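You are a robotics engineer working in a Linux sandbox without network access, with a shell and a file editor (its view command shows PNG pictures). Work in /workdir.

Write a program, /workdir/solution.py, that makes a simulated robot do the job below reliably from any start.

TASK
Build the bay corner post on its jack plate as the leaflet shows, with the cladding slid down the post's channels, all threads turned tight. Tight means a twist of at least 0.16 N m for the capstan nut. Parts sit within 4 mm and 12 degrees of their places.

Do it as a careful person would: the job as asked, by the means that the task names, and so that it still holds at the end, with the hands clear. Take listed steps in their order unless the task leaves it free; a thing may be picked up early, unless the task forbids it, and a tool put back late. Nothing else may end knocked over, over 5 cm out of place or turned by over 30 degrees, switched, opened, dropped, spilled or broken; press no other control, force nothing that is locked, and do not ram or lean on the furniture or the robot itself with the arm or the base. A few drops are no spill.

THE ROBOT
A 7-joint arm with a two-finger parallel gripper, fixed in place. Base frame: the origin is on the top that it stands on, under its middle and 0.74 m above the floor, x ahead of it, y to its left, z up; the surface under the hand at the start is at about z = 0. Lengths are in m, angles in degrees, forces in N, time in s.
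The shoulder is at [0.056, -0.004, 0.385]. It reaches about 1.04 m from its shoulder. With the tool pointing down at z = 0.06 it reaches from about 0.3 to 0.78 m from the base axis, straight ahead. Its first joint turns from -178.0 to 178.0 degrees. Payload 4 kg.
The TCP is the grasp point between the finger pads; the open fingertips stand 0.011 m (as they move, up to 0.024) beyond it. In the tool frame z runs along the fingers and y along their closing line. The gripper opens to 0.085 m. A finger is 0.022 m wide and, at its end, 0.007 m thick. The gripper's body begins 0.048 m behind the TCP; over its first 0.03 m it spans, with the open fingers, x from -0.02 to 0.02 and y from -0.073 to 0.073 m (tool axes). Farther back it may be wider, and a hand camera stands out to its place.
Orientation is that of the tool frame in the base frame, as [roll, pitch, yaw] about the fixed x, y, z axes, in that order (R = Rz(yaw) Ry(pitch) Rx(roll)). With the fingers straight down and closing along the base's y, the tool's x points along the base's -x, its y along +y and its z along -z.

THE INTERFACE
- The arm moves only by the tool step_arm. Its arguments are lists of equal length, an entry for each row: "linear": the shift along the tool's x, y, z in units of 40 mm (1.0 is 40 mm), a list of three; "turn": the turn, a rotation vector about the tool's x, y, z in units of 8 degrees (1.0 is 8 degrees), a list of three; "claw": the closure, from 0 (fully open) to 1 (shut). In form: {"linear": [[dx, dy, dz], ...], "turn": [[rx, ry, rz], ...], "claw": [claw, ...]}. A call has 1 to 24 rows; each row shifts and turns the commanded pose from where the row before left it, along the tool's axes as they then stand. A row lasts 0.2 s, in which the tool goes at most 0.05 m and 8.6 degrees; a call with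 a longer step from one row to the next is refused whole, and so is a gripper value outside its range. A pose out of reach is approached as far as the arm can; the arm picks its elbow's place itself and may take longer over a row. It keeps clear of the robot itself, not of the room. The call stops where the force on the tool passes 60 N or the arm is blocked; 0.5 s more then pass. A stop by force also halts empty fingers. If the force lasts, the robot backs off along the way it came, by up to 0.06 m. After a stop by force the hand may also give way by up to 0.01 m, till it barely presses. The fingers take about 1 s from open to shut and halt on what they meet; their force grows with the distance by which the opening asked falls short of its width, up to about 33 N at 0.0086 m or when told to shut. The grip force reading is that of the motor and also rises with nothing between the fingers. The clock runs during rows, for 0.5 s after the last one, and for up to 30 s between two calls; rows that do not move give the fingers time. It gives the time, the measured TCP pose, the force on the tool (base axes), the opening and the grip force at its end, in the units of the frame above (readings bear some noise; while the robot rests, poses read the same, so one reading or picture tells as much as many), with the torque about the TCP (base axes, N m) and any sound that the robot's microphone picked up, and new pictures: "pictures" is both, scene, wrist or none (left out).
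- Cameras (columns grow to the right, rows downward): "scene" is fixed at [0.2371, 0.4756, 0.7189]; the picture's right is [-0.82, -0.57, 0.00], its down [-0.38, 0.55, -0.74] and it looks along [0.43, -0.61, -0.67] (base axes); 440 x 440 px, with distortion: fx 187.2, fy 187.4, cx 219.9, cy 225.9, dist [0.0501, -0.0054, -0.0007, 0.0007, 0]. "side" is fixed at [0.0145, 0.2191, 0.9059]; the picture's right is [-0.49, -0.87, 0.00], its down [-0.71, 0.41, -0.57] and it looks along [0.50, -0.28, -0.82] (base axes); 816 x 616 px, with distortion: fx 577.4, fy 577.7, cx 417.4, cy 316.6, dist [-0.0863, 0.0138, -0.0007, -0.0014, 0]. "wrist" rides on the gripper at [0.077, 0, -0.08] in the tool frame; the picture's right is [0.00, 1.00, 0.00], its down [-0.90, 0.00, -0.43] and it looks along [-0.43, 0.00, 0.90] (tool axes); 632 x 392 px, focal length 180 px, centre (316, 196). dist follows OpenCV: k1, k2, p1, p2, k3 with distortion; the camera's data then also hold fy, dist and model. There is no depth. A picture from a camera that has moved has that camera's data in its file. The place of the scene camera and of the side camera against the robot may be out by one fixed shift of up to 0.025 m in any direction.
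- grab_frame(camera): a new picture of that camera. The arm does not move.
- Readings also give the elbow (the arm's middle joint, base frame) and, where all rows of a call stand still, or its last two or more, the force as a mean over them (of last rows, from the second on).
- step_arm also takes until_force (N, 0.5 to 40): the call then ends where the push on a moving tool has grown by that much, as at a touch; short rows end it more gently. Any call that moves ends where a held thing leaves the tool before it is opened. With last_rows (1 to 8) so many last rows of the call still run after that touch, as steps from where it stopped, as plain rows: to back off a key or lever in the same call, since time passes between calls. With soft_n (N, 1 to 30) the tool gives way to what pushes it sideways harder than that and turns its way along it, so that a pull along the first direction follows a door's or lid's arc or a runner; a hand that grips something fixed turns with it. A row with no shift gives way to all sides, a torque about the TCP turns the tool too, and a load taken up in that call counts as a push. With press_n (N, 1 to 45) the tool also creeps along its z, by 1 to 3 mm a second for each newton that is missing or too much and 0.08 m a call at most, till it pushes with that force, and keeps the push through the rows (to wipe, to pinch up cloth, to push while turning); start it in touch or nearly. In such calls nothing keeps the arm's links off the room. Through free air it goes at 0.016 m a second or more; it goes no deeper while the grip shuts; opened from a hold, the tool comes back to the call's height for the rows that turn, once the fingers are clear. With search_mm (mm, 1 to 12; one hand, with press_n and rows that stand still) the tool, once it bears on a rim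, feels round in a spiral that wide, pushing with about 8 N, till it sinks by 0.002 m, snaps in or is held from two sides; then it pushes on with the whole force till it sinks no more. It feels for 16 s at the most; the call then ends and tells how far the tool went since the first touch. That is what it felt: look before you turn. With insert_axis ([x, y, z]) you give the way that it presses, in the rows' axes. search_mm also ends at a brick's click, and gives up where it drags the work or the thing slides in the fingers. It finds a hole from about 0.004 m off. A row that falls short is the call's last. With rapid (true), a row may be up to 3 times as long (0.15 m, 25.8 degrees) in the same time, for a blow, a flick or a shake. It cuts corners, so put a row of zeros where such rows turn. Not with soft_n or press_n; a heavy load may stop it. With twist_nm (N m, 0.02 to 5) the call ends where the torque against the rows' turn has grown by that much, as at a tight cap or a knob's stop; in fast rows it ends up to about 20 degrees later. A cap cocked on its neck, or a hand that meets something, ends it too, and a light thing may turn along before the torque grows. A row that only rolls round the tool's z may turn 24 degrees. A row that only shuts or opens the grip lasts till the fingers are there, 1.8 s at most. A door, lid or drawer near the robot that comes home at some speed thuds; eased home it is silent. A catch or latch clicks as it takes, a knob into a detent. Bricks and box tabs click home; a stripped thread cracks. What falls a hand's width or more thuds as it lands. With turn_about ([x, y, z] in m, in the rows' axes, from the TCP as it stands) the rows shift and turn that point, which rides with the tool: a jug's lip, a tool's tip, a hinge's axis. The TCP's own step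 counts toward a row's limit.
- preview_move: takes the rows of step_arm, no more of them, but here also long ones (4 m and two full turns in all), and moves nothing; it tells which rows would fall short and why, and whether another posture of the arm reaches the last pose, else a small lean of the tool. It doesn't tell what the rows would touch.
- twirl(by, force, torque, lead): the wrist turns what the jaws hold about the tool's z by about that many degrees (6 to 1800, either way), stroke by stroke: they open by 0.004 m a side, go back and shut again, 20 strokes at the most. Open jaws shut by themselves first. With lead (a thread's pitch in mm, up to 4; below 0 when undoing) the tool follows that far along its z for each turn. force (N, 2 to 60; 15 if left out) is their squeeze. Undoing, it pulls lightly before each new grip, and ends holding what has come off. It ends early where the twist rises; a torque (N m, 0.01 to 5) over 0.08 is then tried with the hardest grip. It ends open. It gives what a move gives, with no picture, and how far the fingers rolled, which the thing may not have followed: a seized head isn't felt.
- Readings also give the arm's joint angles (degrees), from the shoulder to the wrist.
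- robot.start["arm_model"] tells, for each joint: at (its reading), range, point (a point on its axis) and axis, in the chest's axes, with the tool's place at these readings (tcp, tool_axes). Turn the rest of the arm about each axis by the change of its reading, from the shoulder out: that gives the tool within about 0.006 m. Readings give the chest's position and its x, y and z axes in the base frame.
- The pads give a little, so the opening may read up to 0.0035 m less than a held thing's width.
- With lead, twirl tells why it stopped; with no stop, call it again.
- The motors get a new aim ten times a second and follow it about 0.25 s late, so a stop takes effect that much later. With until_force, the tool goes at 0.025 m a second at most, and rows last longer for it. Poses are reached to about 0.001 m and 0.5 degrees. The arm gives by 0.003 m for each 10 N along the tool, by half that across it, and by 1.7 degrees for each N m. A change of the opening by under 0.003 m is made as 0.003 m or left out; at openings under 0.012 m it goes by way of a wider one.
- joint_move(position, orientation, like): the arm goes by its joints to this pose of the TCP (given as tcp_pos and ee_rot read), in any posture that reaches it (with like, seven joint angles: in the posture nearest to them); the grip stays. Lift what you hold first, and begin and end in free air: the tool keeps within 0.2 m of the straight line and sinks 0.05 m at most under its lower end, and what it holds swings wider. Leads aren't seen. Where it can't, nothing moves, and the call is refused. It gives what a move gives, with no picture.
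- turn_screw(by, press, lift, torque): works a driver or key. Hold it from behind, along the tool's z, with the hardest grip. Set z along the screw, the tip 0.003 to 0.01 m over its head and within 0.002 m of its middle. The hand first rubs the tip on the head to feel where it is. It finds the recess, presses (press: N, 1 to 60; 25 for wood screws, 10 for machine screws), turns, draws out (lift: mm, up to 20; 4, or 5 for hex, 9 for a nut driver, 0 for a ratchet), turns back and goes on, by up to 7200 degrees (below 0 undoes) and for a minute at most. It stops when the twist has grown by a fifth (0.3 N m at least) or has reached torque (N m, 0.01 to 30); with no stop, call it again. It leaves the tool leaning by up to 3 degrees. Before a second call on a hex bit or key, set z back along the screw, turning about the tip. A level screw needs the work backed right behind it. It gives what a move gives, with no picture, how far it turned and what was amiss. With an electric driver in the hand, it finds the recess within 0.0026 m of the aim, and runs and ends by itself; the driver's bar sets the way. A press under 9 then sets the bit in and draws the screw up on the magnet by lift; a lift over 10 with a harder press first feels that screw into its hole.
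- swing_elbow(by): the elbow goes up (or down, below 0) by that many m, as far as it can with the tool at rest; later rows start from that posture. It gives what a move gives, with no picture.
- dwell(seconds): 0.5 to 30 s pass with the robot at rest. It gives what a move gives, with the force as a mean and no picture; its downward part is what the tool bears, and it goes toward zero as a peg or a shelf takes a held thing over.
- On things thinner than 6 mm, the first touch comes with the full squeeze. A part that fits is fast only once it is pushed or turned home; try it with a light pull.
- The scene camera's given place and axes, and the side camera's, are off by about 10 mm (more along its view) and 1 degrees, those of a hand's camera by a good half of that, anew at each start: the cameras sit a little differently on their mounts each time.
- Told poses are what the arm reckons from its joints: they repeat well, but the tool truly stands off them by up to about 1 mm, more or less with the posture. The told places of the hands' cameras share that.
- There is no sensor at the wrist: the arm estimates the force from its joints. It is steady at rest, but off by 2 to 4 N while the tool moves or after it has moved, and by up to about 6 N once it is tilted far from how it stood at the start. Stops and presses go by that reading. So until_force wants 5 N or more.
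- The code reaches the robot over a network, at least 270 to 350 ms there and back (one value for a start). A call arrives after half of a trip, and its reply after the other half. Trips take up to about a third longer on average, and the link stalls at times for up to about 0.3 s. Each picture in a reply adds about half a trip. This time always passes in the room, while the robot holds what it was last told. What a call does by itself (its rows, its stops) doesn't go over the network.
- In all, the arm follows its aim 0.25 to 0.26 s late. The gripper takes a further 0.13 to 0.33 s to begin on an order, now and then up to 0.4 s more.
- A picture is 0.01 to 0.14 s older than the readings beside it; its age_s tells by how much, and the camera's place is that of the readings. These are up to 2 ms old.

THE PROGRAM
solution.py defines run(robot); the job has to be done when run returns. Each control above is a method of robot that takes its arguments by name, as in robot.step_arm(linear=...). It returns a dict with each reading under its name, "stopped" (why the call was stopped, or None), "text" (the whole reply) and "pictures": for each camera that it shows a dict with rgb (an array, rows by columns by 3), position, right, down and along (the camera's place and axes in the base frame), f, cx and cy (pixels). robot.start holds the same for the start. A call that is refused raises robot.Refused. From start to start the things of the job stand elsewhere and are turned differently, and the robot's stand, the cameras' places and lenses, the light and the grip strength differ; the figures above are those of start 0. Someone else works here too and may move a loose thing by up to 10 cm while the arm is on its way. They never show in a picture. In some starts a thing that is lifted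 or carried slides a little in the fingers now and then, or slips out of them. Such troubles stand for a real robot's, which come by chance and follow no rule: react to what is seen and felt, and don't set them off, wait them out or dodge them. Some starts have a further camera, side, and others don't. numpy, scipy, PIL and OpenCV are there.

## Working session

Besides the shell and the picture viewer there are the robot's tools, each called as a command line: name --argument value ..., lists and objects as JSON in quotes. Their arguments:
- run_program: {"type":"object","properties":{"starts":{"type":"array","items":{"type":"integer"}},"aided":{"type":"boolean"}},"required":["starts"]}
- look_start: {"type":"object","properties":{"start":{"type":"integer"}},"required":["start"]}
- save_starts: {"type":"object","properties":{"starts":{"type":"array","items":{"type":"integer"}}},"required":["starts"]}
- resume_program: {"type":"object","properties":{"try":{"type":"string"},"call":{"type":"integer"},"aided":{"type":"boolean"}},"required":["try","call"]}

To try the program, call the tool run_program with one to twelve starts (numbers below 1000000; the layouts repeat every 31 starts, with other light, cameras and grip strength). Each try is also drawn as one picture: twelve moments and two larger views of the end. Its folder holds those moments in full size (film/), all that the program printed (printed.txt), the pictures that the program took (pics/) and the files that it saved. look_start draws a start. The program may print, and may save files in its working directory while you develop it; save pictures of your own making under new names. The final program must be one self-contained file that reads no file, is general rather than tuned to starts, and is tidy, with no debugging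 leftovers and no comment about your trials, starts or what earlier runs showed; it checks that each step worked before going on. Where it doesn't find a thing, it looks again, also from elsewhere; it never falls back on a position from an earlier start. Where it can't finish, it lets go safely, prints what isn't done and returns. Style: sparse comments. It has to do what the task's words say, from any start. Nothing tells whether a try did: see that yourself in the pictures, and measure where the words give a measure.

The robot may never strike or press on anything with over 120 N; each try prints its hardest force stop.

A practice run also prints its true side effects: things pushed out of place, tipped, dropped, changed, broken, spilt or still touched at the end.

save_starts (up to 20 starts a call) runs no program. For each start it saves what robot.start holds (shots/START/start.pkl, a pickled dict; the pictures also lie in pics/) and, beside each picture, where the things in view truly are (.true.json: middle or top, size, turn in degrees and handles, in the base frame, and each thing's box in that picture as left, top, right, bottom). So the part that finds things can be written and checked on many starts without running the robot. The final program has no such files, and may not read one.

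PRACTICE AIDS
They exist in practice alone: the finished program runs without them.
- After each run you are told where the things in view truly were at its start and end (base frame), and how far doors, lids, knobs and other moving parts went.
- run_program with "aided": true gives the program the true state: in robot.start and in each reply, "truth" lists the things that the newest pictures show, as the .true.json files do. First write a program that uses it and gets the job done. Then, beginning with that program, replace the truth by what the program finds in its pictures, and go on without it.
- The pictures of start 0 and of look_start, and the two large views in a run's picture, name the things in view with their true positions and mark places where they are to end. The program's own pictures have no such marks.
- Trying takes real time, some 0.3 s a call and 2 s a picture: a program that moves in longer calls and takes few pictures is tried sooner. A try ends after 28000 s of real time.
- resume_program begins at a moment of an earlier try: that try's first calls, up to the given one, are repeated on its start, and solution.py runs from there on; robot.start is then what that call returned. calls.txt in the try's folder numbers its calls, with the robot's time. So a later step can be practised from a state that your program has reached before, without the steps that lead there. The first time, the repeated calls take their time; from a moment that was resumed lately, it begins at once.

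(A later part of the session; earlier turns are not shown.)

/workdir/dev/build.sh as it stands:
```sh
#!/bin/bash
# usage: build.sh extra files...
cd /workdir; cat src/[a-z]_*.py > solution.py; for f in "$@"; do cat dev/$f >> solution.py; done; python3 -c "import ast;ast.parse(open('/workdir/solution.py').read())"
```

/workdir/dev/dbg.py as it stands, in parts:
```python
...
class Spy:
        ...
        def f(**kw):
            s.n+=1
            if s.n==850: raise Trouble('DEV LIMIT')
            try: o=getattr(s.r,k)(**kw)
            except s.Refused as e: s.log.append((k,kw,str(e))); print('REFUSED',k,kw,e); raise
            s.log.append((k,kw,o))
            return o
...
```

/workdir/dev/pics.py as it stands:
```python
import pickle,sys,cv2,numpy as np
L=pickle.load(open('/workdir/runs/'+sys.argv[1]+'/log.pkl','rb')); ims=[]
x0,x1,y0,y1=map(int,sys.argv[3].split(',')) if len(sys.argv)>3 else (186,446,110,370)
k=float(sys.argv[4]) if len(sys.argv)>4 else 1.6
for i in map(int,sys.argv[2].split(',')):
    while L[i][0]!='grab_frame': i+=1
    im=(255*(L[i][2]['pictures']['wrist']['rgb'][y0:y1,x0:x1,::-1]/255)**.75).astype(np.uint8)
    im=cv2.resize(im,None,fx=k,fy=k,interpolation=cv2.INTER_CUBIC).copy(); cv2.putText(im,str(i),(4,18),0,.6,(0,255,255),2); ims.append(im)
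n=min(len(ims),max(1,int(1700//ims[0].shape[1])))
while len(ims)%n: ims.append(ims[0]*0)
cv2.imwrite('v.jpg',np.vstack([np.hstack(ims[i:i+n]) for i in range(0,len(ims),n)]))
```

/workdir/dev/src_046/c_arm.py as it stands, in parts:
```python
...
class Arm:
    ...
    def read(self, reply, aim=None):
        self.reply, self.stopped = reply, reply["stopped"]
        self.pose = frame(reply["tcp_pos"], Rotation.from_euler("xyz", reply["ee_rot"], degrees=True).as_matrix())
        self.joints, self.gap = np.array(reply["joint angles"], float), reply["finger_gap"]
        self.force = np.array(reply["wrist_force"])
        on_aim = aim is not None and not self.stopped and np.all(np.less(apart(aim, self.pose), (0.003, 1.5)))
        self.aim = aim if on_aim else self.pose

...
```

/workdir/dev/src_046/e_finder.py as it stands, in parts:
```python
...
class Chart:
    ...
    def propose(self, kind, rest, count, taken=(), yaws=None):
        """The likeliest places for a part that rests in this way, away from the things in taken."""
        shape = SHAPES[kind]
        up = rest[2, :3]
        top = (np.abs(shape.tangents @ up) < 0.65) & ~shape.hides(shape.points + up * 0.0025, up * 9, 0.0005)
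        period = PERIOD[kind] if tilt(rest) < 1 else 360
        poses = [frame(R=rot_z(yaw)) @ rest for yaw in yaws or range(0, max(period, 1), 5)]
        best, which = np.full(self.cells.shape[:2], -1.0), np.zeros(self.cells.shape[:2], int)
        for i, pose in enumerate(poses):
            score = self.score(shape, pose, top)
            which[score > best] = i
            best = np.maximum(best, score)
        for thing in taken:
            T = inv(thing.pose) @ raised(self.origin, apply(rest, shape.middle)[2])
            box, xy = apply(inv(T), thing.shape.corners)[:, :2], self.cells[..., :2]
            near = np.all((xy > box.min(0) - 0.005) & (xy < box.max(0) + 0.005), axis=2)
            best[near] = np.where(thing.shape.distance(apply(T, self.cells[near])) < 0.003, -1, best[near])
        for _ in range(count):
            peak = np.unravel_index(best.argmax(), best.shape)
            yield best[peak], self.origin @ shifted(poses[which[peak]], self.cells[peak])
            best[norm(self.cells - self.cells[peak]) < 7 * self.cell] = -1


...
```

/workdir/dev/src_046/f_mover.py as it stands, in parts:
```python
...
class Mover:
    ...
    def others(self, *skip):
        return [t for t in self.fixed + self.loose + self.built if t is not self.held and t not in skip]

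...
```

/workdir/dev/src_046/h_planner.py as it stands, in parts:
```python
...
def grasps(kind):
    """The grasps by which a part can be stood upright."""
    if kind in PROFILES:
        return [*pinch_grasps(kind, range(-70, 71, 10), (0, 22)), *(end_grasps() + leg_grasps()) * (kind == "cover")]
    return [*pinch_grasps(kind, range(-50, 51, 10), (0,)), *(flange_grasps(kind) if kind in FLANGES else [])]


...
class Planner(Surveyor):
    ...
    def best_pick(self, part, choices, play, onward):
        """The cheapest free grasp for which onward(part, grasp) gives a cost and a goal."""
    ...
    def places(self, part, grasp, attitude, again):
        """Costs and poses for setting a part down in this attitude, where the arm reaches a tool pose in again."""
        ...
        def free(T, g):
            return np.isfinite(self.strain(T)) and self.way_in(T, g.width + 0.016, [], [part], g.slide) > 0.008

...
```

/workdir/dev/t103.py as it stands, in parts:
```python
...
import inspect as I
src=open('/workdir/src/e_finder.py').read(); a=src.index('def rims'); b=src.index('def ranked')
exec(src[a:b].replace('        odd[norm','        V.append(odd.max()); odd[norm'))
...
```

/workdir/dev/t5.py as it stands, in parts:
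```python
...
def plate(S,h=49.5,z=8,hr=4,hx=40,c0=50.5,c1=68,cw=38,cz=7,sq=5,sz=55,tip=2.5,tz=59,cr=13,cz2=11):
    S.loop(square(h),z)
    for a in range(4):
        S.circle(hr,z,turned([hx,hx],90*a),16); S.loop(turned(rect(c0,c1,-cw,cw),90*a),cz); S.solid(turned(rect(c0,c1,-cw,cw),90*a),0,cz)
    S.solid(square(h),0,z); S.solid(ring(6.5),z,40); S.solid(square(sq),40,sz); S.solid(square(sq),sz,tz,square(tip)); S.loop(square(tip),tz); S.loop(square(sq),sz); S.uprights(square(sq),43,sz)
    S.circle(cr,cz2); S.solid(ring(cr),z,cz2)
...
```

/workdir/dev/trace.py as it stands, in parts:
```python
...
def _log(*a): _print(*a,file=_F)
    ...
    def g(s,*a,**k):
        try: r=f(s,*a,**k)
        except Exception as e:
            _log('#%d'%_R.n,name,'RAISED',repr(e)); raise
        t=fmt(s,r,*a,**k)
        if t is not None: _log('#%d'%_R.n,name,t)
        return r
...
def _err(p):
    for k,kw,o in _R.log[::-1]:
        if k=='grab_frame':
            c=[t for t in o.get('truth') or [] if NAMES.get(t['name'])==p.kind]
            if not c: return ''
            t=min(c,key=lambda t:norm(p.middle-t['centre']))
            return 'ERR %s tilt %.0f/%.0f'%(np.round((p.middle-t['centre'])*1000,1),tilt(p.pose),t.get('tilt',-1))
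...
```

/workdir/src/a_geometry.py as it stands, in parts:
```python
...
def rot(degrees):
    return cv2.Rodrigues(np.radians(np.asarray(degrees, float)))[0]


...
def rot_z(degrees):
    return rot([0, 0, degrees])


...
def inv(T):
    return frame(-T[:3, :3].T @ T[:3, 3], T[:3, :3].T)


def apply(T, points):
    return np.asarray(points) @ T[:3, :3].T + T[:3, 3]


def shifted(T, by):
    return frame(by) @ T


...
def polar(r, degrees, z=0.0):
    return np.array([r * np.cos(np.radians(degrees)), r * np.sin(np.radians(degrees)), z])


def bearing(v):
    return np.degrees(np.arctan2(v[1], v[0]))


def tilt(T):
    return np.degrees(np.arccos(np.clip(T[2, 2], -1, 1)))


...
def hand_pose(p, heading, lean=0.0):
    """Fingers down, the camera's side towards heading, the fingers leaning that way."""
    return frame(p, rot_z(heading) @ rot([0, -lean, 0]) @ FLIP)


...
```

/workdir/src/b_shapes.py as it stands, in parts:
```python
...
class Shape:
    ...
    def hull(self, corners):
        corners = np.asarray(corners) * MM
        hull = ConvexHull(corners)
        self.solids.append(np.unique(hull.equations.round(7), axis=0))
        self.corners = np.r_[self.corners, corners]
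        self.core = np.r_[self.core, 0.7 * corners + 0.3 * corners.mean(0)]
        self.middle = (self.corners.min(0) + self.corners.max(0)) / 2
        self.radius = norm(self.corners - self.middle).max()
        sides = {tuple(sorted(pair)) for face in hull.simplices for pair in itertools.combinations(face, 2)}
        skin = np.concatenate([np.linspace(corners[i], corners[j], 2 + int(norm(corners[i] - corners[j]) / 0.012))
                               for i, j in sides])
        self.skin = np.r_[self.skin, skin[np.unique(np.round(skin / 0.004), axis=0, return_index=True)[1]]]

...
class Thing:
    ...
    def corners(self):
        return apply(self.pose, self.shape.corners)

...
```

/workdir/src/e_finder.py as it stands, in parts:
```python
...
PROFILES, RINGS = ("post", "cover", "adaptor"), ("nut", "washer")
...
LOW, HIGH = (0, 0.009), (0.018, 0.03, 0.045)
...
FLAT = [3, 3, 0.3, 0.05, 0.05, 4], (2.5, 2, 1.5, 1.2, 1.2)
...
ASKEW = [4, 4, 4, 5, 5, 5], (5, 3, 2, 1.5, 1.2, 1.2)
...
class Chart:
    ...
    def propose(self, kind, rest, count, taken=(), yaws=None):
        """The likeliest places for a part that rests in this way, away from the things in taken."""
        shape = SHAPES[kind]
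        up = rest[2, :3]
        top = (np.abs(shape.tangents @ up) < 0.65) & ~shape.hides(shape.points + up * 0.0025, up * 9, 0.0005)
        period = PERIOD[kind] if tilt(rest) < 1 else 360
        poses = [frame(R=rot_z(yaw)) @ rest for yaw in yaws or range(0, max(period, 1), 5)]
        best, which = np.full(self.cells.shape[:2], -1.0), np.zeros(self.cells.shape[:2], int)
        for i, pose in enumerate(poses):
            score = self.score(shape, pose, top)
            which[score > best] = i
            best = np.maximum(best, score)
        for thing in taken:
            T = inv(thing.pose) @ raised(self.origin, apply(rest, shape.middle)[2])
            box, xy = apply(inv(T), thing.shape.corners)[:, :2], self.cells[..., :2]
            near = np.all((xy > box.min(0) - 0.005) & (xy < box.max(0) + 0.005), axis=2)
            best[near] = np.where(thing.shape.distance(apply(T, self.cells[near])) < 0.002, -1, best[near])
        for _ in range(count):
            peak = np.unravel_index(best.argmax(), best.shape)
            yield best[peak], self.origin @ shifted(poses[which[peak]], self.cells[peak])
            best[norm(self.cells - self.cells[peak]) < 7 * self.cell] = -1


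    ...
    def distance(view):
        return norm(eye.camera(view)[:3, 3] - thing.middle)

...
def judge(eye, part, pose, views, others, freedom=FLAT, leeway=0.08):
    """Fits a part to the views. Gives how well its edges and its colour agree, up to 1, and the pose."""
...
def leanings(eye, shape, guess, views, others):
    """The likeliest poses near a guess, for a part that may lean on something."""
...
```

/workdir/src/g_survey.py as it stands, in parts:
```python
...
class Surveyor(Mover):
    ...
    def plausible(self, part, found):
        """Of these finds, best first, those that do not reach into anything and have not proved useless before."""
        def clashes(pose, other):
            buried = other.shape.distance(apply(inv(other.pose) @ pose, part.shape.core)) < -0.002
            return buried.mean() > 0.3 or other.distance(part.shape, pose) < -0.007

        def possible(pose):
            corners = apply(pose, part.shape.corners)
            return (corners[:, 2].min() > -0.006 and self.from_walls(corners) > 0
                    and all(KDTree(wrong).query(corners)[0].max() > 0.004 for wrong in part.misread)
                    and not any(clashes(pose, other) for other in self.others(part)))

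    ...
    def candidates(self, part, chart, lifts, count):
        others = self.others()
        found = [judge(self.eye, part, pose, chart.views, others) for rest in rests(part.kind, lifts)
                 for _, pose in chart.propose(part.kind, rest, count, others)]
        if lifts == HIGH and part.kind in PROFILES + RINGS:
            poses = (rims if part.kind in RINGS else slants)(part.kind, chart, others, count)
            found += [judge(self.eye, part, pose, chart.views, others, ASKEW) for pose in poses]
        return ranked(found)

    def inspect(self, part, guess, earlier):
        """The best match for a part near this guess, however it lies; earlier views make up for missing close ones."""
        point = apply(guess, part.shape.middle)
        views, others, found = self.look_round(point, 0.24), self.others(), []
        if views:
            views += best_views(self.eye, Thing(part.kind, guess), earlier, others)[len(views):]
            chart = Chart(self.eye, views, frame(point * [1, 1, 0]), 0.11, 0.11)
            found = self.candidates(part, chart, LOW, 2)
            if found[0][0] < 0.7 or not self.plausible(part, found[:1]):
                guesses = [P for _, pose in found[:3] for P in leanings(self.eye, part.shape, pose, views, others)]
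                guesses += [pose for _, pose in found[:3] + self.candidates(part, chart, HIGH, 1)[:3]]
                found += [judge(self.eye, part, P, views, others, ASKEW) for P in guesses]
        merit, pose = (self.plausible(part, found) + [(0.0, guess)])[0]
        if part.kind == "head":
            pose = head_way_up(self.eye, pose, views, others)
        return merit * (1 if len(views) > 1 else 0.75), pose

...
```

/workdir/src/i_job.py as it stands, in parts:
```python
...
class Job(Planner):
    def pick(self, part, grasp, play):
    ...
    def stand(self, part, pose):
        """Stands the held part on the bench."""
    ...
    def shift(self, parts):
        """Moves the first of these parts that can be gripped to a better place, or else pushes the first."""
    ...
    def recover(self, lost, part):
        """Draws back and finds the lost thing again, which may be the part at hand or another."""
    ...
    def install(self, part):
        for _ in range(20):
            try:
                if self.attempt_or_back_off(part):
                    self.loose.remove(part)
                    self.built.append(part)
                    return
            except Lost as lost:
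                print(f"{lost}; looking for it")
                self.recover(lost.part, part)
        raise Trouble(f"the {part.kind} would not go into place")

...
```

```bash
cd /workdir; head -32 runs/047_start325/dbg.txt | cut -c1-190; grep PRINT runs/047_start325/dbg.txt; export OMP_NUM_THREADS=1 OPENBLAS_NUM_THREADS=1
(python3 dev/t101.py 0 foot,post,cover,adaptor,head > /tmp/a1.txt 2>&1 & python3 dev/t101.py 1 foot,post,cover,adaptor,head > /tmp/b1.txt 2>&1; wait); sort /tmp/a1.txt /tmp/b1.txt
```

```text
#12 fit    plate q0.78 s0.90 d [-0.04 -0.35  0.17] [ 0.03 -0.06  0.  ]
#12 fit    washer q0.41 s0.62 d [ 0.64  0.81 -1.36] [-1.73  3.9  -0.  ]
#12 find_on_stack washer False m0.00 [ 22.65  16.82 144.05] tilt [-0.4  -0.08] yaw 26.60 ERR [-27.8  54.  131. ] tilt 0/90
#12 candidates washer (0, 0.009) [0.27 0.14 0.14 0.03] [-3.59  8.22  8.28] tilt [-0. -0.] yaw 90.22
#20 candidates washer (0, 0.009) [0.23 0.21 0.12 0.05] [83.34 45.1  -0.68] tilt [0. 0.] yaw 90.23
#20 candidates washer (0.018, 0.03, 0.045) [0.61 0.18 0.   0.  ] [72.35 45.11 16.83] tilt [57.23  1.94] yaw 2.21
#20 inspect washer 0.61 [72.38 45.1  16.77] tilt [57.23  1.97] yaw 2.39 ERR [ 0.4  0.2 -0.4] tilt 92/90
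#20 refind washer [72.38 45.1  16.77] tilt [57.23  1.97] yaw 2.39
#20 plan_seating washer none
#20 plan_shifting washer none
#20 plan_shifting adaptor lean 0 w 15 play 16 goal [-250.14 -141.65    0.  ] tilt [0. 0.] yaw -29.78
#23 confirm   washer True m0.49 0.49 ERR [ 0.6 -0.4 -0.4] tilt 92/90
#31 pick adaptor t 658 z 107.6 F [-0.9, 0.3, 0.4] gap 15.2 stop 
#37    grip adaptor [0.84 0.84 0.84 0.84 0.74] d [ 0.46  0.   -0.36] [-0.24 -0.04  0.46] ERR [ 0.8 -0.6 -0.7] tilt 0/0
#39    grip adaptor [0.87 0.87 0.87 0.87 0.87] d [-0.17 -0.04  0.13] [ 0.05 -0.04  0.21] ERR [ 1.4 -0.2 -0.3] tilt 0/0
#41 lower   6 t 685 z 107.7 F [-0.6, -0.5, 3.1] gap 15.2 stop  part z -0.3
#43 stand adaptor
#43 plan_seating washer lean 30 w 36 play 16 goal 120
#50 confirm   washer True m0.39 0.01 ERR [ 0.5 -0.2 -0.4] tilt 92/90
#52 confirm   washer True m0.47 0.47 ERR [ 0.3  0.4 -0.4] tilt 92/90
#54 confirm   washer True m0.45 0.45 ERR [ 0.2  0.3 -0.3] tilt 92/90
#60 pick washer t 720 z 21.8 F [-0.5, -1.8, 0.6] gap 33.3 stop 
#67    grip washer [0.21 0.58 0.6  0.58 0.61] d [-0.47 -0.12  4.97] [-0.3  -2.97  0.18] ERR [-1.3 -0.5 -0. ] tilt 3/178
#67 fit    plate q0.71 s0.80 d [-0.36 -0.29 -0.65] [-0.01 -0.02  0.09]
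#71    grip washer [0.6  0.58 0.57 0.58 0.54] d [-0.26 -0.06  0.87] [-0.01  0.83 -0.  ] ERR [-2.1 -1.5 -0.8] tilt 1/179
#71 fit    plate q0.71 s0.80 d [-0.31 -0.17 -0.2 ] [-0.01 -0.01 -0.02]
#73 lower   8 t 747 z 63.2 F [-1.8, 1.6, 1.0] gap 33.3 stop stopped in row 7: the force on part z 31.2
#73 insert washer True [ 0.21 -1.53 31.16] tilt [-0.06 -0.05] yaw 120.17
#77 fit    washer q0.47 s0.57 d [-1.37 -1.02 -1.13] [-0.05 -0.28  0.01]
#77 look_back washer [ 0.24 -1.88 30.03] tilt [-0.11 -0.33] yaw 120.17 ERR [-1.4 -0.5 -2. ] tilt 0/180
#77 plan_seating foot lean 0 w 33 play 16 goal 0
#85 pick foot t 768 z 31.2 F [-1.8, -0.6, -0.9] gap 32.7 stop 
PRINT The post is built.
034 262_246 adaptor | was [ 1.  1. -1.] tilt 0/0 | now [ 1.  1. -1.] tilt 0/0 [0.7] 37s
034 263_243 adaptor | was [ 0. -0. -0.] tilt 0/0 | now [ 0. -0. -0.] tilt 0/0 [0.84] 14s
034 263_304 adaptor | was [-0. -0. -0.] tilt 90/90 | now [-0. -0. -0.] tilt 90/90 [0.72] 13s
034 263_341 adaptor | was [-1. -1. -1.] tilt 90/90 | now [-1. -1. -1.] tilt 90/90 [0.83] 13s
034 263_375 adaptor | was [-0. -1. -0.] tilt 90/90 | now [-0. -1. -0.] tilt 90/90 [0.83] 12s
034 263_456 head | was [0. 0. 0.] tilt 34/34 | now [0. 0. 0.] tilt 34/34 [0.79] 15s
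034 263_487 head | was [ 0.  0. -0.] tilt 34/34 | now [ 0.  0. -0.] tilt 34/34 [0.72] 15s
036 268_206 post | was [-0.  1. -0.] tilt 90/90 | now [-0.  1. -0.] tilt 90/90 [0.67] 46s
036 268_319 adaptor | was [ 0.  0. -1.] tilt 0/0 | now [ 0.  0. -1.] tilt 0/0 [0.76] 13s
036 269_218 adaptor | was [ 1. -0.  1.] tilt 90/90 | now [ 1. -0.  1.] tilt 90/90 [0.8] 12s
036 269_299 adaptor | was [ 0. -1.  1.] tilt 90/90 | now [ 0. -1.  1.] tilt 90/90 [0.77] 12s
036 271_234 adaptor | was [ 1. -0. -1.] tilt 0/0 | now [ 1. -0. -1.] tilt 0/0 [0.77] 12s
045 9_294 cover | was [ 1. -0. -0.] tilt 90/90 | now [ 1. -0. -0.] tilt 90/90 [0.66] 53s
045 9_337 cover | was [2. 0. 0.] tilt 90/90 | now [2. 0. 0.] tilt 90/90 [0.61] 50s
046 218_235 head | was [-0.  1. -0.] tilt 0/0 | now [-0.  1. -0.] tilt 0/0 [0.78] 15s
046 255_232 adaptor | was [ 0. -0. -0.] tilt 0/0 | now [ 0. -0. -0.] tilt 0/0 [0.82] 12s
046 255_96 foot | was [-0.  0.  1.] tilt 0/0 | now [-0.  0.  1.] tilt 0/0 [0.78] 8s
046 270_146 cover | was [-0.  0.  0.] tilt 0/0 | now [-0.  0.  0.] tilt 0/0 [0.72] 15s
046 270_176 cover | was [ 0.  1. -0.] tilt 0/0 | now [ 0.  1. -0.] tilt 0/0 [0.7] 44s
046 270_204 cover | was [ 0.  1. -0.] tilt 0/0 | now [ 0.  1. -0.] tilt 0/0 [0.74] 14s
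046 315_146 foot | was [-1. -0.  1.] tilt 0/0 | now [-1. -0.  1.] tilt 0/0 [0.77] 8s
046 315_222 cover | was [ 0. -0. -0.] tilt 0/0 | now [ 0. -0. -0.] tilt 0/0 [0.66] 47s
046 315_272 adaptor | was [-0. -0.  0.] tilt 0/0 | now [-0. -0.  0.] tilt 0/0 [0.84] 12s
046 316_153 cover | was [-0. -1. -0.] tilt 90/90 | now [-0. -1. -0.] tilt 90/90 [0.54 0.16] 85s
046 316_194 cover | was [ 0. -0.  0.] tilt 90/90 | now [ 0. -0.  0.] tilt 90/90 [0.52 0.51] 98s
046 316_335 head | was [-0. -1. -0.] tilt 0/0 | now [-0. -1. -0.] tilt 0/0 [0.75] 16s
046 322_195 adaptor | was [-40. -25.  -8.] tilt 81/90 | now [0. 1. 0.] tilt 90/90 [0.51] 37s
046 322_213 adaptor | was [-123.   35.  -43.] tilt 81/0 | now [ 1.  1. -0.] tilt 90/90 [0.64] 37s
046 324_187 cover | was [0. 0. 0.] tilt 0/0 | now [0. 0. 0.] tilt 0/0 [0.62] 45s
046 324_238 adaptor | was [ 0. -1. -0.] tilt 90/90 | now [-0. -1.  0.] tilt 90/90 [0.63] 44s
046 324_270 adaptor | was [-1. -1.  1.] tilt 90/90 | now [-1. -1.  1.] tilt 90/90 [0.66] 43s
046 324_304 adaptor | was [-1. -0.  1.] tilt 90/90 | now [-1. -0.  1.] tilt 90/90 [0.85] 13s
046 332_142 foot | was [-1.  0.  1.] tilt 0/0 | now [-1.  0.  1.] tilt 0/0 [0.74] 8s
046 332_278 adaptor | was [0. 1. 1.] tilt 0/0 | now [0. 1. 1.] tilt 0/0 [0.71] 12s
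046 332_319 adaptor | was [-1. -0.  1.] tilt 90/90 | now [-1. -0.  1.] tilt 90/90 [0.84] 13s
046 332_350 adaptor | was [-0.  0.  1.] tilt 90/90 | now [-0.  0.  1.] tilt 90/90 [0.84] 12s
046 332_380 adaptor | was [-0.  0.  1.] tilt 90/90 | now [-0.  0.  1.] tilt 90/90 [0.82] 12s
046 332_438 adaptor | was [0. 0. 0.] tilt 0/0 | now [0. 0. 0.] tilt 0/0 [0.7] 36s
```

```bash
cd /workdir; cat > dev/chaos9.py <<'E'

def _try(s,part,f):
    try: f()
    except Lost as e:
        _log('PRINT',e); s.recover(e.part,part); return False
    return True
_inst0=Job.install
def _inst(s,part):
    if part.kind not in RINGS: return
    rng=np.random.default_rng(int(abs(s.plate.pose[0,3])*1e5)+len(s.built))
    def onward(p,g):
        att=rot([0,90,0])@rot_z(-bearing(g.pose[:3,2]))
        c=list(itertools.islice(s.places(p,g,att,[att_pose]),12))
        return c[rng.integers(len(c))] if c else (np.inf,None)
    att_pose=hand_pose([0,0,.03],0)
    def rim():
        plan=s.best_pick(part,[g for g in grasps(part.kind) if abs(g.lean)>=40],.016,onward)
        if not plan: return s.shift([part])
        s.pick(part,*plan[:2]); s.stand(part,plan[2])
    for _ in range(3):
        if tilt(part.pose)<20: _try(s,part,rim)
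    _log('CHAOS rim',part.kind,_err(part))
    _inst0(s,part); _log('CHAOS done',part.kind,_err(part))
Job.install=_inst
E
dev/build.sh dbg.py trace.py chaos9.py
```

```text
(no output)
```

run_program --starts '[2,5,8,12,18,21]' --aided true

```text
start 2: the program ran to its end; ended at 1101 s after 313 calls; force stops 0; side effects: none; picture: runs/048_start2/film.png
truly, at the start (base frame, m): thrust washer middle [0.602, -0.11, 0.004], turned 166.0 degrees; post foot middle [0.36, 0.062, 0.015], turned 45.0 degrees; corner post middle [0.438, 0.213, 0.055], turned 8.0 degrees; frame adaptor middle [0.548, 0.112, 0.055], turned 32.0 degrees; frame adaptor middle [0.471, -0.192, 0.055], turned 58.0 degrees; corner cover middle [0.332, 0.234, 0.055], turned 43.0 degrees; post head middle [0.697, -0.315, 0.02], turned 52.0 degrees; capstan nut middle [0.892, -0.166, 0.009], turned 91.0 degrees; jack plate middle [0.502, -0.064, 0.03], turned -45.0 degrees; leaflet middle [0.729, 0.151, 0.133], turned -42.0 degrees
truly, at the end (base frame, m): thrust washer middle [0.501, -0.064, 0.036], turned -128.0 degrees; post foot middle [0.36, 0.062, 0.015], turned 45.0 degrees; corner post middle [0.438, 0.213, 0.055], turned 8.0 degrees; frame adaptor middle [0.548, 0.112, 0.055], turned 32.0 degrees; frame adaptor middle [0.471, -0.192, 0.055], turned 58.0 degrees; corner cover middle [0.332, 0.234, 0.055], turned 43.0 degrees; post head middle [0.697, -0.315, 0.02], turned 52.0 degrees; capstan nut middle [0.502, -0.064, 0.023], turned 45.0 degrees; jack plate middle [0.502, -0.064, 0.03], turned -46.0 degrees; leaflet middle [0.729, 0.151, 0.133], turned -42.0 degrees
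#311 The post is built.

start 5: the program ran to its end; ended at 1004 s after 302 calls; force stops 0; side effects: none; picture: runs/048_start5/film.png
truly, at the start (base frame, m): thrust washer middle [0.594, -0.141, 0.004], turned -136.0 degrees; post foot middle [0.391, -0.131, 0.015], turned 170.0 degrees; corner post middle [0.436, 0.217, 0.055], turned 74.0 degrees; frame adaptor middle [0.733, -0.072, 0.055], turned -87.0 degrees; frame adaptor middle [0.632, -0.2, 0.055], turned -94.0 degrees; corner cover middle [0.579, 0.033, 0.055], turned 81.0 degrees; post head middle [0.629, -0.388, 0.02], turned 38.0 degrees; capstan nut middle [0.814, -0.151, 0.009], turned -163.0 degrees; leaflet middle [0.766, 0.113, 0.133], turned -45.0 degrees; jack plate middle [0.502, -0.064, 0.03], turned -45.0 degrees
truly, at the end (base frame, m): thrust washer middle [0.503, -0.064, 0.036], turned -128.0 degrees; post foot middle [0.391, -0.131, 0.015], turned 170.0 degrees; corner post middle [0.436, 0.217, 0.055], turned 74.0 degrees; frame adaptor middle [0.733, -0.072, 0.055], turned -87.0 degrees; frame adaptor middle [0.632, -0.2, 0.055], turned -94.0 degrees; corner cover middle [0.579, 0.033, 0.055], turned 81.0 degrees; post head middle [0.629, -0.388, 0.02], turned 38.0 degrees; capstan nut middle [0.502, -0.064, 0.023], turned 93.0 degrees; jack plate middle [0.502, -0.064, 0.03], turned -46.0 degrees; leaflet middle [0.766, 0.113, 0.133], turned -45.0 degrees
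#300 The post is built.

start 8: the program ran to its end; ended at 877 s after 254 calls; force stops 0; side effects: none; picture: runs/048_start8/film.png
truly, at the start (base frame, m): thrust washer middle [0.363, -0.115, 0.004], turned -14.0 degrees; post foot middle [0.483, 0.016, 0.015], turned 94.0 degrees; corner post middle [0.577, 0.305, 0.055], turned -75.0 degrees; frame adaptor middle [0.569, -0.058, 0.055], turned -101.0 degrees; frame adaptor middle [0.394, -0.04, 0.055], turned 170.0 degrees; corner cover middle [0.69, 0.467, 0.055], turned 143.0 degrees; post head middle [0.232, -0.196, 0.02], turned 145.0 degrees; capstan nut middle [0.396, 0.193, 0.009], turned -136.0 degrees; jack plate middle [0.537, 0.17, 0.03], turned -135.0 degrees; leaflet middle [0.757, -0.088, 0.133], turned -137.0 degrees
truly, at the end (base frame, m): thrust washer middle [0.537, 0.17, 0.036], turned 82.0 degrees; post foot middle [0.483, 0.016, 0.015], turned 94.0 degrees; corner post middle [0.577, 0.305, 0.055], turned -75.0 degrees; frame adaptor middle [0.569, -0.058, 0.055], turned -101.0 degrees; frame adaptor middle [0.394, -0.04, 0.055], turned 170.0 degrees; corner cover middle [0.69, 0.467, 0.055], turned 143.0 degrees; post head middle [0.232, -0.196, 0.02], turned 145.0 degrees; capstan nut middle [0.537, 0.17, 0.023], turned 97.0 degrees; jack plate middle [0.537, 0.17, 0.03], turned -136.0 degrees; leaflet middle [0.757, -0.088, 0.133], turned -137.0 degrees
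#252 The post is built.

start 12: the program ran to its end; ended at 1037 s after 283 calls; force stops 0; side effects: none; picture: runs/048_start12/film.png
truly, at the start (base frame, m): thrust washer middle [0.7, 0.008, 0.004], turned 127.0 degrees; post foot middle [0.393, 0.348, 0.015], turned 48.0 degrees; corner post middle [0.057, 0.32, 0.055], turned -45.0 degrees; frame adaptor middle [0.517, 0.154, 0.055], turned -121.0 degrees; frame adaptor middle [0.708, 0.461, 0.055], turned -176.0 degrees; corner cover middle [0.16, 0.188, 0.055], turned -46.0 degrees; post head middle [0.719, 0.265, 0.02], turned -161.0 degrees; capstan nut middle [0.505, 0.265, 0.009], turned -175.0 degrees; leaflet middle [0.368, 0.537, 0.133], turned 2.0 degrees; jack plate middle [0.4, 0.21, 0.03], turned 0.0 degrees
truly, at the end (base frame, m): thrust washer middle [0.399, 0.21, 0.036], turned 53.0 degrees; post foot middle [0.393, 0.348, 0.015], turned 48.0 degrees; corner post middle [0.057, 0.32, 0.055], turned -45.0 degrees; frame adaptor middle [0.517, 0.154, 0.055], turned -121.0 degrees; frame adaptor middle [0.708, 0.461, 0.055], turned -176.0 degrees; corner cover middle [0.16, 0.188, 0.055], turned -46.0 degrees; post head middle [0.719, 0.265, 0.02], turned -161.0 degrees; capstan nut middle [0.4, 0.21, 0.023], turned -17.0 degrees; jack plate middle [0.4, 0.21, 0.03], turned -1.0 degrees; leaflet middle [0.368, 0.537, 0.133], turned 2.0 degrees
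#281 The post is built.

start 18: the program ran to its end; ended at 2245 s after 623 calls; force stops 0; side effects: none; picture: runs/048_start18/film.png
truly, at the start (base frame, m): thrust washer middle [0.51, 0.168, 0.004], turned 87.0 degrees; post foot middle [0.368, 0.377, 0.015], turned -136.0 degrees; corner post middle [0.261, 0.656, 0.055], turned -48.0 degrees; frame adaptor middle [0.399, 0.215, 0.055], turned 20.0 degrees; frame adaptor middle [0.451, -0.133, 0.055], turned -26.0 degrees; corner cover middle [0.227, 0.513, 0.055], turned -44.0 degrees; post head middle [0.328, -0.166, 0.02], turned 18.0 degrees; capstan nut middle [0.179, 0.064, 0.009], turned 61.0 degrees; jack plate middle [0.31, 0.2, 0.03], turned -90.0 degrees; leaflet middle [0.666, 0.169, 0.133], turned -88.0 degrees
truly, at the end (base frame, m): thrust washer middle [0.311, 0.2, 0.036], turned -112.0 degrees; post foot middle [0.368, 0.377, 0.015], turned -136.0 degrees; corner post middle [0.261, 0.656, 0.055], turned -48.0 degrees; frame adaptor middle [0.399, 0.215, 0.055], turned 20.0 degrees; frame adaptor middle [0.451, -0.133, 0.055], turned -26.0 degrees; corner cover middle [0.227, 0.513, 0.055], turned -44.0 degrees; post head middle [0.328, -0.166, 0.02], turned 18.0 degrees; capstan nut middle [0.31, 0.2, 0.023], turned 75.0 degrees; jack plate middle [0.31, 0.2, 0.03], turned -90.0 degrees; leaflet middle [0.666, 0.169, 0.133], turned -88.0 degrees
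#621 The post is built.

start 21: the program ran to its end; ended at 753 s after 222 calls; force stops 0; side effects: none; picture: runs/048_start21/film.png
truly, at the start (base frame, m): thrust washer middle [0.497, -0.054, 0.004], turned -15.0 degrees; post foot middle [0.706, 0.368, 0.015], turned -76.0 degrees; corner post middle [0.707, 0.216, 0.055], turned 47.0 degrees; frame adaptor middle [0.229, -0.203, 0.055], turned -41.0 degrees; frame adaptor middle [0.436, 0.04, 0.055], turned 143.0 degrees; corner cover middle [0.657, 0.061, 0.055], turned 128.0 degrees; post head middle [0.318, -0.049, 0.02], turned -53.0 degrees; capstan nut middle [0.426, -0.148, 0.009], turned -157.0 degrees
truly, at the end (base frame, m): thrust washer middle [0.573, 0.134, 0.036], turned 98.0 degrees; post foot middle [0.706, 0.368, 0.015], turned -76.0 degrees; corner post middle [0.707, 0.216, 0.055], turned 47.0 degrees; frame adaptor middle [0.229, -0.203, 0.055], turned -41.0 degrees; frame adaptor middle [0.436, 0.04, 0.055], turned 143.0 degrees; corner cover middle [0.657, 0.061, 0.055], turned 128.0 degrees; post head middle [0.318, -0.049, 0.02], turned -53.0 degrees; capstan nut middle [0.573, 0.135, 0.023], turned -119.0 degrees; jack plate middle [0.573, 0.135, 0.03], turned -136.0 degrees; leaflet middle [0.798, -0.146, 0.133], turned -137.0 degrees
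#220 The post is built.
```

```bash
cd /workdir; for s in 2 5 8 12 21; do echo == $s; grep -E "CHAOS rim|PRINT|inspect" runs/048_start$s/dbg.txt | sed 's/\[.*ERR/ERR/; s/; looking for it//' | cut -c1-100; done; echo == 18; grep -E "CHAOS|PRINT|inspect|plan_push" runs/048_start18/dbg.txt | sed 's/\[.*ERR/ERR/; s/; looking for it//' | cut -c1-130
```

```text
== 2
PRINT the nut was not set down upright
#69 inspect nut 0.48 ERR [ 0.3 -0.4  0.1] tilt 92/90
CHAOS rim nut ERR [ 0.3 -0.4  0.1] tilt 92/90
PRINT the washer was not set down upright
#169 inspect washer 0.44 [296.45 -65.94  14.47] tilt [ 4.76 -1.89] yaw 45.03 
#177 inspect washer 0.42 [-2.83 -1.85  9.12] tilt [-3.65 -0.67] yaw 44.96 
PRINT the washer cannot be gripped as it seems to lie
#196 inspect washer 0.50 [ 183.6  -205.44   17.29] tilt [-40.49 -40.54] yaw 23.20 
#204 inspect washer 0.47 [339.16 -62.03  13.2 ] tilt [-6.48 15.28] yaw 42.98 
CHAOS rim washer 
PRINT the washer slipped out of the fingers
#240 inspect washer 0.37 [299.04 -64.38  16.16] tilt [6.12 4.6 ] yaw 44.94 
#248 inspect washer 0.38 [-3.63 -0.78  9.44] tilt [-2.34 -0.85] yaw 44.96 
PRINT the washer is not between the fingers
#275 inspect washer 0.38 [-6.42 -2.85  8.3 ] tilt [ 0. -0.] yaw 44.94 
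#283 inspect washer 0.49 [ 139.56 -167.64   17.02] tilt [-32.95 -46.87] yaw -123.23 
PRINT The post is built.
== 5
PRINT the nut was not set down upright
#73 inspect nut 0.70 ERR [ 0.3 -0.9 -1.5] tilt 0/0
PRINT the nut was not set down upright
#117 inspect nut 0.44 ERR [ 0.3 -0.7 -1.7] tilt 89/90
CHAOS rim nut ERR [ 0.3 -0.7 -1.7] tilt 89/90
PRINT the washer was not set down upright
#237 inspect washer 0.46 ERR [ 73.5 242.   -4.7] tilt 0/90
PRINT the washer is not between the fingers
#271 inspect washer 0.42 ERR [-0.1 -0.4  0.5] tilt 89/90
CHAOS rim washer ERR [-0.1 -0.4  0.5] tilt 89/90
PRINT The post is built.
== 8
#39 inspect washer 0.67 ERR [ 0.7  0.4 -0.7] tilt 0/0
PRINT the nut has moved
#75 inspect nut 0.74 ERR [ 0.8  1.  -0.7] tilt 0/0
PRINT the nut was not set down upright
#120 inspect nut 0.42 ERR [1.3 1.9 1.1] tilt 93/90
CHAOS rim nut ERR [1.3 1.9 1.1] tilt 93/90
PRINT the washer was not set down upright
#222 inspect washer 0.46 ERR [-1.2  1.   0.3] tilt 90/90
CHAOS rim washer ERR [-1.2  1.   0.3] tilt 90/90
PRINT The post is built.
== 12
PRINT the nut was not set down upright
#68 inspect nut 0.36 ERR [-7.2  2.1  4.1] tilt 92/90
#76 inspect nut 0.37 ERR [-6.4  1.5  5.9] tilt 92/90
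#96 inspect nut 0.40 ERR [-3.8  1.8  4.2] tilt 92/90
CHAOS rim nut ERR [-3.8  1.8  4.2] tilt 92/90
PRINT the washer was not set down upright
#190 inspect washer 0.53 ERR [-123.1  217.4   -4.7] tilt 0/90
PRINT the washer has moved
#216 inspect washer 0.62 ERR [-117.1  212.9   -1.2] tilt 7/90
PRINT the washer has moved
#239 inspect washer 0.35 ERR [-130.2  209.4   -4.7] tilt 0/90
#247 inspect washer 0.49 ERR [-0.7  1.2  1.2] tilt 89/90
CHAOS rim washer ERR [-0.7  1.2  1.2] tilt 89/90
PRINT The post is built.
== 21
PRINT the nut was not set down upright
#76 inspect nut 0.52 ERR [-0.2 -0.9  0.2] tilt 92/90
CHAOS rim nut ERR [-0.2 -0.9  0.2] tilt 92/90
PRINT the washer was not set down upright
#184 inspect washer 0.37 ERR [ 154.6 -166.4   -4.7] tilt 0/90
#192 inspect washer 0.57 ERR [-0.3  0.3 -0.5] tilt 89/90
CHAOS rim washer ERR [-0.3  0.3 -0.5] tilt 89/90
PRINT The post is built.
== 18
PRINT the nut was not set down upright
#69 inspect nut 0.46 ERR [-0.2  0.5 -0.7] tilt 89/90
CHAOS rim nut ERR [-0.2  0.5 -0.7] tilt 89/90
CHAOS done nut ERR [ 0.2 -0.2 -0.5] tilt 0/0
PRINT the washer was not set down upright
#169 inspect washer 0.59 ERR [ 181.8 -154.9   -4.7] tilt 0/90
#178 inspect washer 0.16 ERR [106.5 193.3 -13.7] tilt 0/90
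PRINT the washer has moved
#205 inspect washer 0.45 ERR [ 0.4 -0.9  3.3] tilt 90/90
CHAOS rim washer ERR [ 0.4 -0.9  3.3] tilt 90/90
PRINT the washer is not between the fingers
#235 inspect washer 0.29 ERR [ 246.2 -157.4   -3.3] tilt 92/90
#244 inspect washer 0.19 ERR [101.6 174.6 -13. ] tilt 12/90
#252 inspect washer 0.48 ERR [0.1 0.1 3.6] tilt 90/90
#260 inspect washer 0.57 ERR [ 177.2 -163.5   -2.1] tilt 8/90
PRINT the washer has moved
#282 inspect washer 0.47 ERR [0.1 0.2 3.6] tilt 90/90
PRINT the washer is not between the fingers
#316 inspect washer 0.17 ERR [116.3 167.7   6.3] tilt 31/90
#324 inspect washer 0.47 ERR [0.3 0.2 4.6] tilt 90/90
PRINT the washer has moved
#353 inspect washer 0.58 ERR [ 179.2 -165.6   -4.7] tilt 0/90
#362 inspect washer 0.24 ERR [107.5 132.7 -11.3] tilt 13/90
PRINT the washer is not between the fingers
#391 inspect washer 0.47 ERR [0.4 0.  5.3] tilt 90/90
PRINT the washer has moved
#419 inspect washer 0.59 ERR [ 179.5 -165.8   -4.7] tilt 0/90
#428 inspect washer 0.17 ERR [103.8 178.5  -4.6] tilt 13/90
PRINT the washer is not between the fingers
#457 inspect washer 0.48 ERR [0.1 2.3 2.8] tilt 89/90
PRINT the washer is not between the fingers
#488 inspect washer 0.59 ERR [ 176.3 -149.5   -4.7] tilt 0/90
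#497 inspect washer 0.17 ERR [113.4 183.    0.3] tilt 26/90
PRINT the washer is not between the fingers
#528 inspect washer 0.45 ERR [0.1 2.1 2.9] tilt 89/90
PRINT the washer is not between the fingers
#559 inspect washer 0.27 ERR [ 255.7 -140.2   -4.6] tilt 7/90
#568 inspect washer 0.22 ERR [129.9 176.    2.2] tilt 90/90
#576 inspect washer 0.46 ERR [-0.5  1.7  2. ] tilt 89/90
CHAOS done washer ERR [-1.4 -0.9 -3.4] tilt 0/180
PRINT The post is built.
```

```bash
cd /workdir; sed -n '/^#205 refind/,/^#235/p' runs/048_start18/dbg.txt | cut -c1-150 | head -12; python3 dev/pics.py 048_start18 165,167,203,209,211,213 166,466,40,310 0.93
```

```text
#205 refind washer [-155.61 -175.13   20.26] tilt [ -1.65 -57.27] yaw 87.98
CHAOS rim washer ERR [ 0.4 -0.9  3.3] tilt 90/90
#205 plan_seating washer none
#205 plan_shifting washer lean 50 w 36 play 16 goal [-156.75 -180.52   -0.7 ] tilt [0. 0.] yaw 30.21
#212 confirm   washer True m0.43 0.42 ERR [-2.9 -1.3  3. ] tilt 90/90
#214 confirm   washer True m0.32 0.32 ERR [-4.7 -0.9  2.9] tilt 90/90
#216 pick RAISED Lost('the washer is not between the fingers')
PRINT the washer is not between the fingers; looking for it
#227 candidates washer (0, 0.009) [ 0.6   0.37  0.   -0.5 ] [7.1  9.01 8.3 ] tilt [ 0. -0.] yaw 90.21
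#235 candidates washer (0, 0.009) [0.25 0.21 0.06 0.01] [-2.49  8.14  8.28] tilt [-0. -0.] yaw 90.21
```

View /workdir/v.jpg

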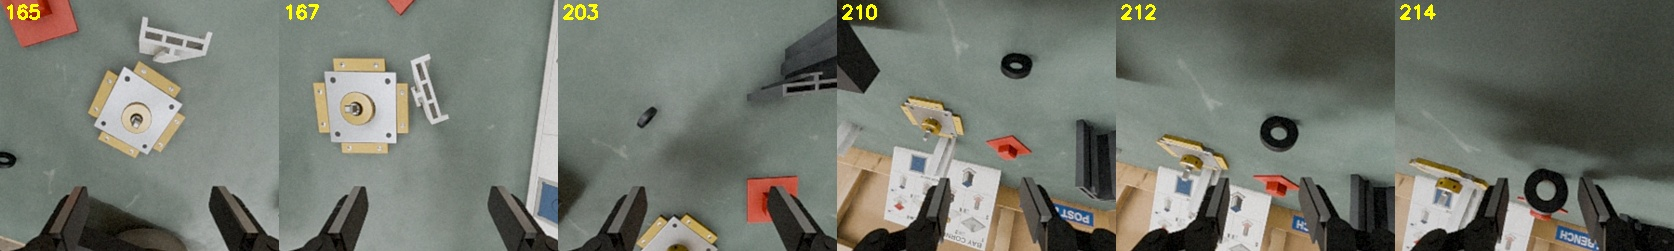

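```bash
cd /workdir; python3 - <<'E'
def sub(f,a,b):
    s=open('src/'+f).read(); assert s.count(a)==1,(f,a,s.count(a)); open('src/'+f,'w').write(s.replace(a,b))
sub('e_finder.py','self.cells[near])) < 0.002, -1','self.cells[near])) < 0.003, -1')
sub('e_finder.py','apply(rest, shape.middle)[2])','apply(rest, shape.middle)[2] + 0.002)')
sub('b_shapes.py','0.7 * corners + 0.3 * corners.mean(0)]','0.7 * corners + 0.3 * corners.mean(0), [corners.mean(0)]]')
sub('g_survey.py','''        def clashes(pose, other):
            buried = other.shape.distance(apply(inv(other.pose) @ pose, part.shape.core)) < -0.002
            return buried.mean() > 0.3 or other.distance(part.shape, pose) < -0.007

''','''        def free(pose):
            return all(t.distance(part.shape, pose) > -0.001
                       and t.shape.distance(apply(inv(t.pose) @ pose, part.shape.core)).min() > -0.001
                       for t in self.others(part))

''')
sub('g_survey.py','''            corners = apply(pose, part.shape.corners)
            return (corners[:, 2].min() > -0.006''','''            corners = apply(pose, part.shape.corners)
            errors = [polar(0.006 * (a > 0), a, z) for a in range(0, 361, 45) for z in (0, 0.004)]
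            return (corners[:, 2].min() > -0.006''')
sub('g_survey.py','''and not any(clashes(pose, other) for other in self.others(part)))''','''and any(free(shifted(pose, error)) for error in errors))''')
sub('g_survey.py','''        if lifts == HIGH and part.kind in PROFILES + RINGS:
            poses = (rims if part.kind in RINGS else slants)(part.kind, chart, others, count)
            found += [judge(self.eye, part, pose, chart.views, others, ASKEW) for pose in poses]
''','''        if lifts == HIGH and part.kind in PROFILES + RINGS:
            odd, freedom = (rims, FLAT) if part.kind in RINGS else (slants, ASKEW)
            found += [judge(self.eye, part, P, chart.views, others, freedom)
                      for P in odd(part.kind, chart, others, count)]
''')
sub('g_survey.py','''                guesses = [P for _, pose in found[:3] for P in leanings(self.eye, part.shape, pose, views, others)]
                guesses += [pose for _, pose in found[:3] + self.candidates(part, chart, HIGH, 1)[:3]]
                found += [judge(self.eye, part, P, views, others, ASKEW) for P in guesses]
''','''                high = self.candidates(part, chart, HIGH, 1)[:3]
                guesses = [P for _, pose in found[:3] for P in leanings(self.eye, part.shape, pose, views, others)]
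                guesses += [pose for _, pose in found[:3] + high]
                found += high + [judge(self.eye, part, P, views, others, ASKEW) for P in guesses]
''')
E
export OMP_NUM_THREADS=1 OPENBLAS_NUM_THREADS=1
(python3 dev/t100.py 048_start2 048_start5 048_start8 048_start12 > /tmp/a2.txt 2>&1 & python3 dev/t100.py 048_start18 048_start21 > /tmp/b2.txt 2>&1; wait)
(python3 dev/t101.py 0 washer,nut > /tmp/a1.txt 2>&1 & python3 dev/t101.py 1 washer,nut > /tmp/b1.txt 2>&1; wait); echo done
```

```text
Still running in the background as job /tmp/bash_jobs.1000/495da991472d (pid 30802).
```

```bash
sort /tmp/a1.txt /tmp/b1.txt | grep ^048 | sed 's/| was.*| now//; s/\. / /g; s/^048 //; s/ [0-9]*s$//' | tr -s ' '; sort /tmp/a1.txt /tmp/b1.txt | grep -v ^048 | sed 's/.*| now//; s/\. / /g; s/ [0-9]*s$//; s/tilt//' | tr -s ' ' | tr '\n' ';'
```

```text
12_181 washer none [0 0.]
12_208 washer none [0 0 0.]
12_231 washer [-1 1 1.] tilt 90/90 [0.55]
12_60 nut [-9 3 9.] tilt 90/90 [0.4]
18_161 washer none [0.03 0 ]
18_196 washer [ 0 -1 1.] tilt 90/90 [0.51]
18_227 washer [0 2 1.] tilt 90/90 [0.1 0.52 0.1 ]
18_273 washer [-0 2 1.] tilt 90/90 [0.52]
18_308 washer [0 2 1.] tilt 90/90 [0.11 0.51 0 ]
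18_345 washer [ 246 -163 1.] tilt 90/90 [0.11 0.44]
18_382 washer [0 2 1.] tilt 90/90 [0.53]
18_411 washer [ 246 -162 1.] tilt 90/90 [0.12 0.45]
18_448 washer [0 2 1.] tilt 90/90 [0.52]
18_480 washer [ 243 -142 1.] tilt 90/90 [0.13 0.43]
18_519 washer [0 2 1.] tilt 90/90 [0.5]
18_551 washer [-0 2 1.] tilt 90/90 [0.23 0 0.52 0.29]
18_61 nut [ 0 -0 0.] tilt 90/90 [0.47]
21_176 washer [0 1 1.] tilt 90/90 [0.61]
21_68 nut [-1 -0 -0.] tilt 90/90 [0.56]
2_161 washer none [0.32 0 0 0.33]
2_188 washer at [ 483 -339 18.] tilt 90 [0.55 0.35]
2_232 washer none [0.36 0 0 0.32]
2_267 washer at [ 479 -282 18.] tilt 90 [0.54]
2_61 nut [ 0 -0 0.] tilt 92/90 [0.48]
5_109 nut [ 0 -1 0.] tilt 90/90 [0.49]
5_229 washer none [0 0.]
5_263 washer [-0 -0 1.] tilt 90/90 [0.46]
5_65 nut [ 0 -1 -1.] tilt 0/0 [0.7]
8_112 nut [1 2 1.] tilt 93/90 [0.41]
8_214 washer [0 2 1.] tilt 90/90 [0.52]
8_67 nut [ 1 1 -1.] tilt 0/0 [0.74]
 [ 1 0 -2.] 0/0 [0.62]; [-0 -1 -1.] 0/0 [0.71]; [ 1 1 -1.] 0/0 [0.76]; [ 0 0 -1.] 0/0 [0.74]; [ 0 0 -1.] 0/0 [0.73]; [ 0 -0 -1.] 0/0 [0.72]; [ 1 -1 -0.] 0/0 [0.74]; [ 0 -0 -1.] 0/0 [0.74]; [-0 -0 -1.] 0/180 [0.65]; [-1 -0 -1.] 0/180 [0.66]; [-0 -0 -1.] 0/0 [0.72]; [-0 -0 -1.] 0/0 [0.73]; [ 0 -0 -1.] 0/0 [0.66]; [ 1 1 -0.] 0/0 [0.69]; [-0 0 -1.] 0/0 [0.59]; none [0 0.]; [-1 -0 -2.] 0/0 [0.71]; [-1 0 -1.] 0/0 [0.68];
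```

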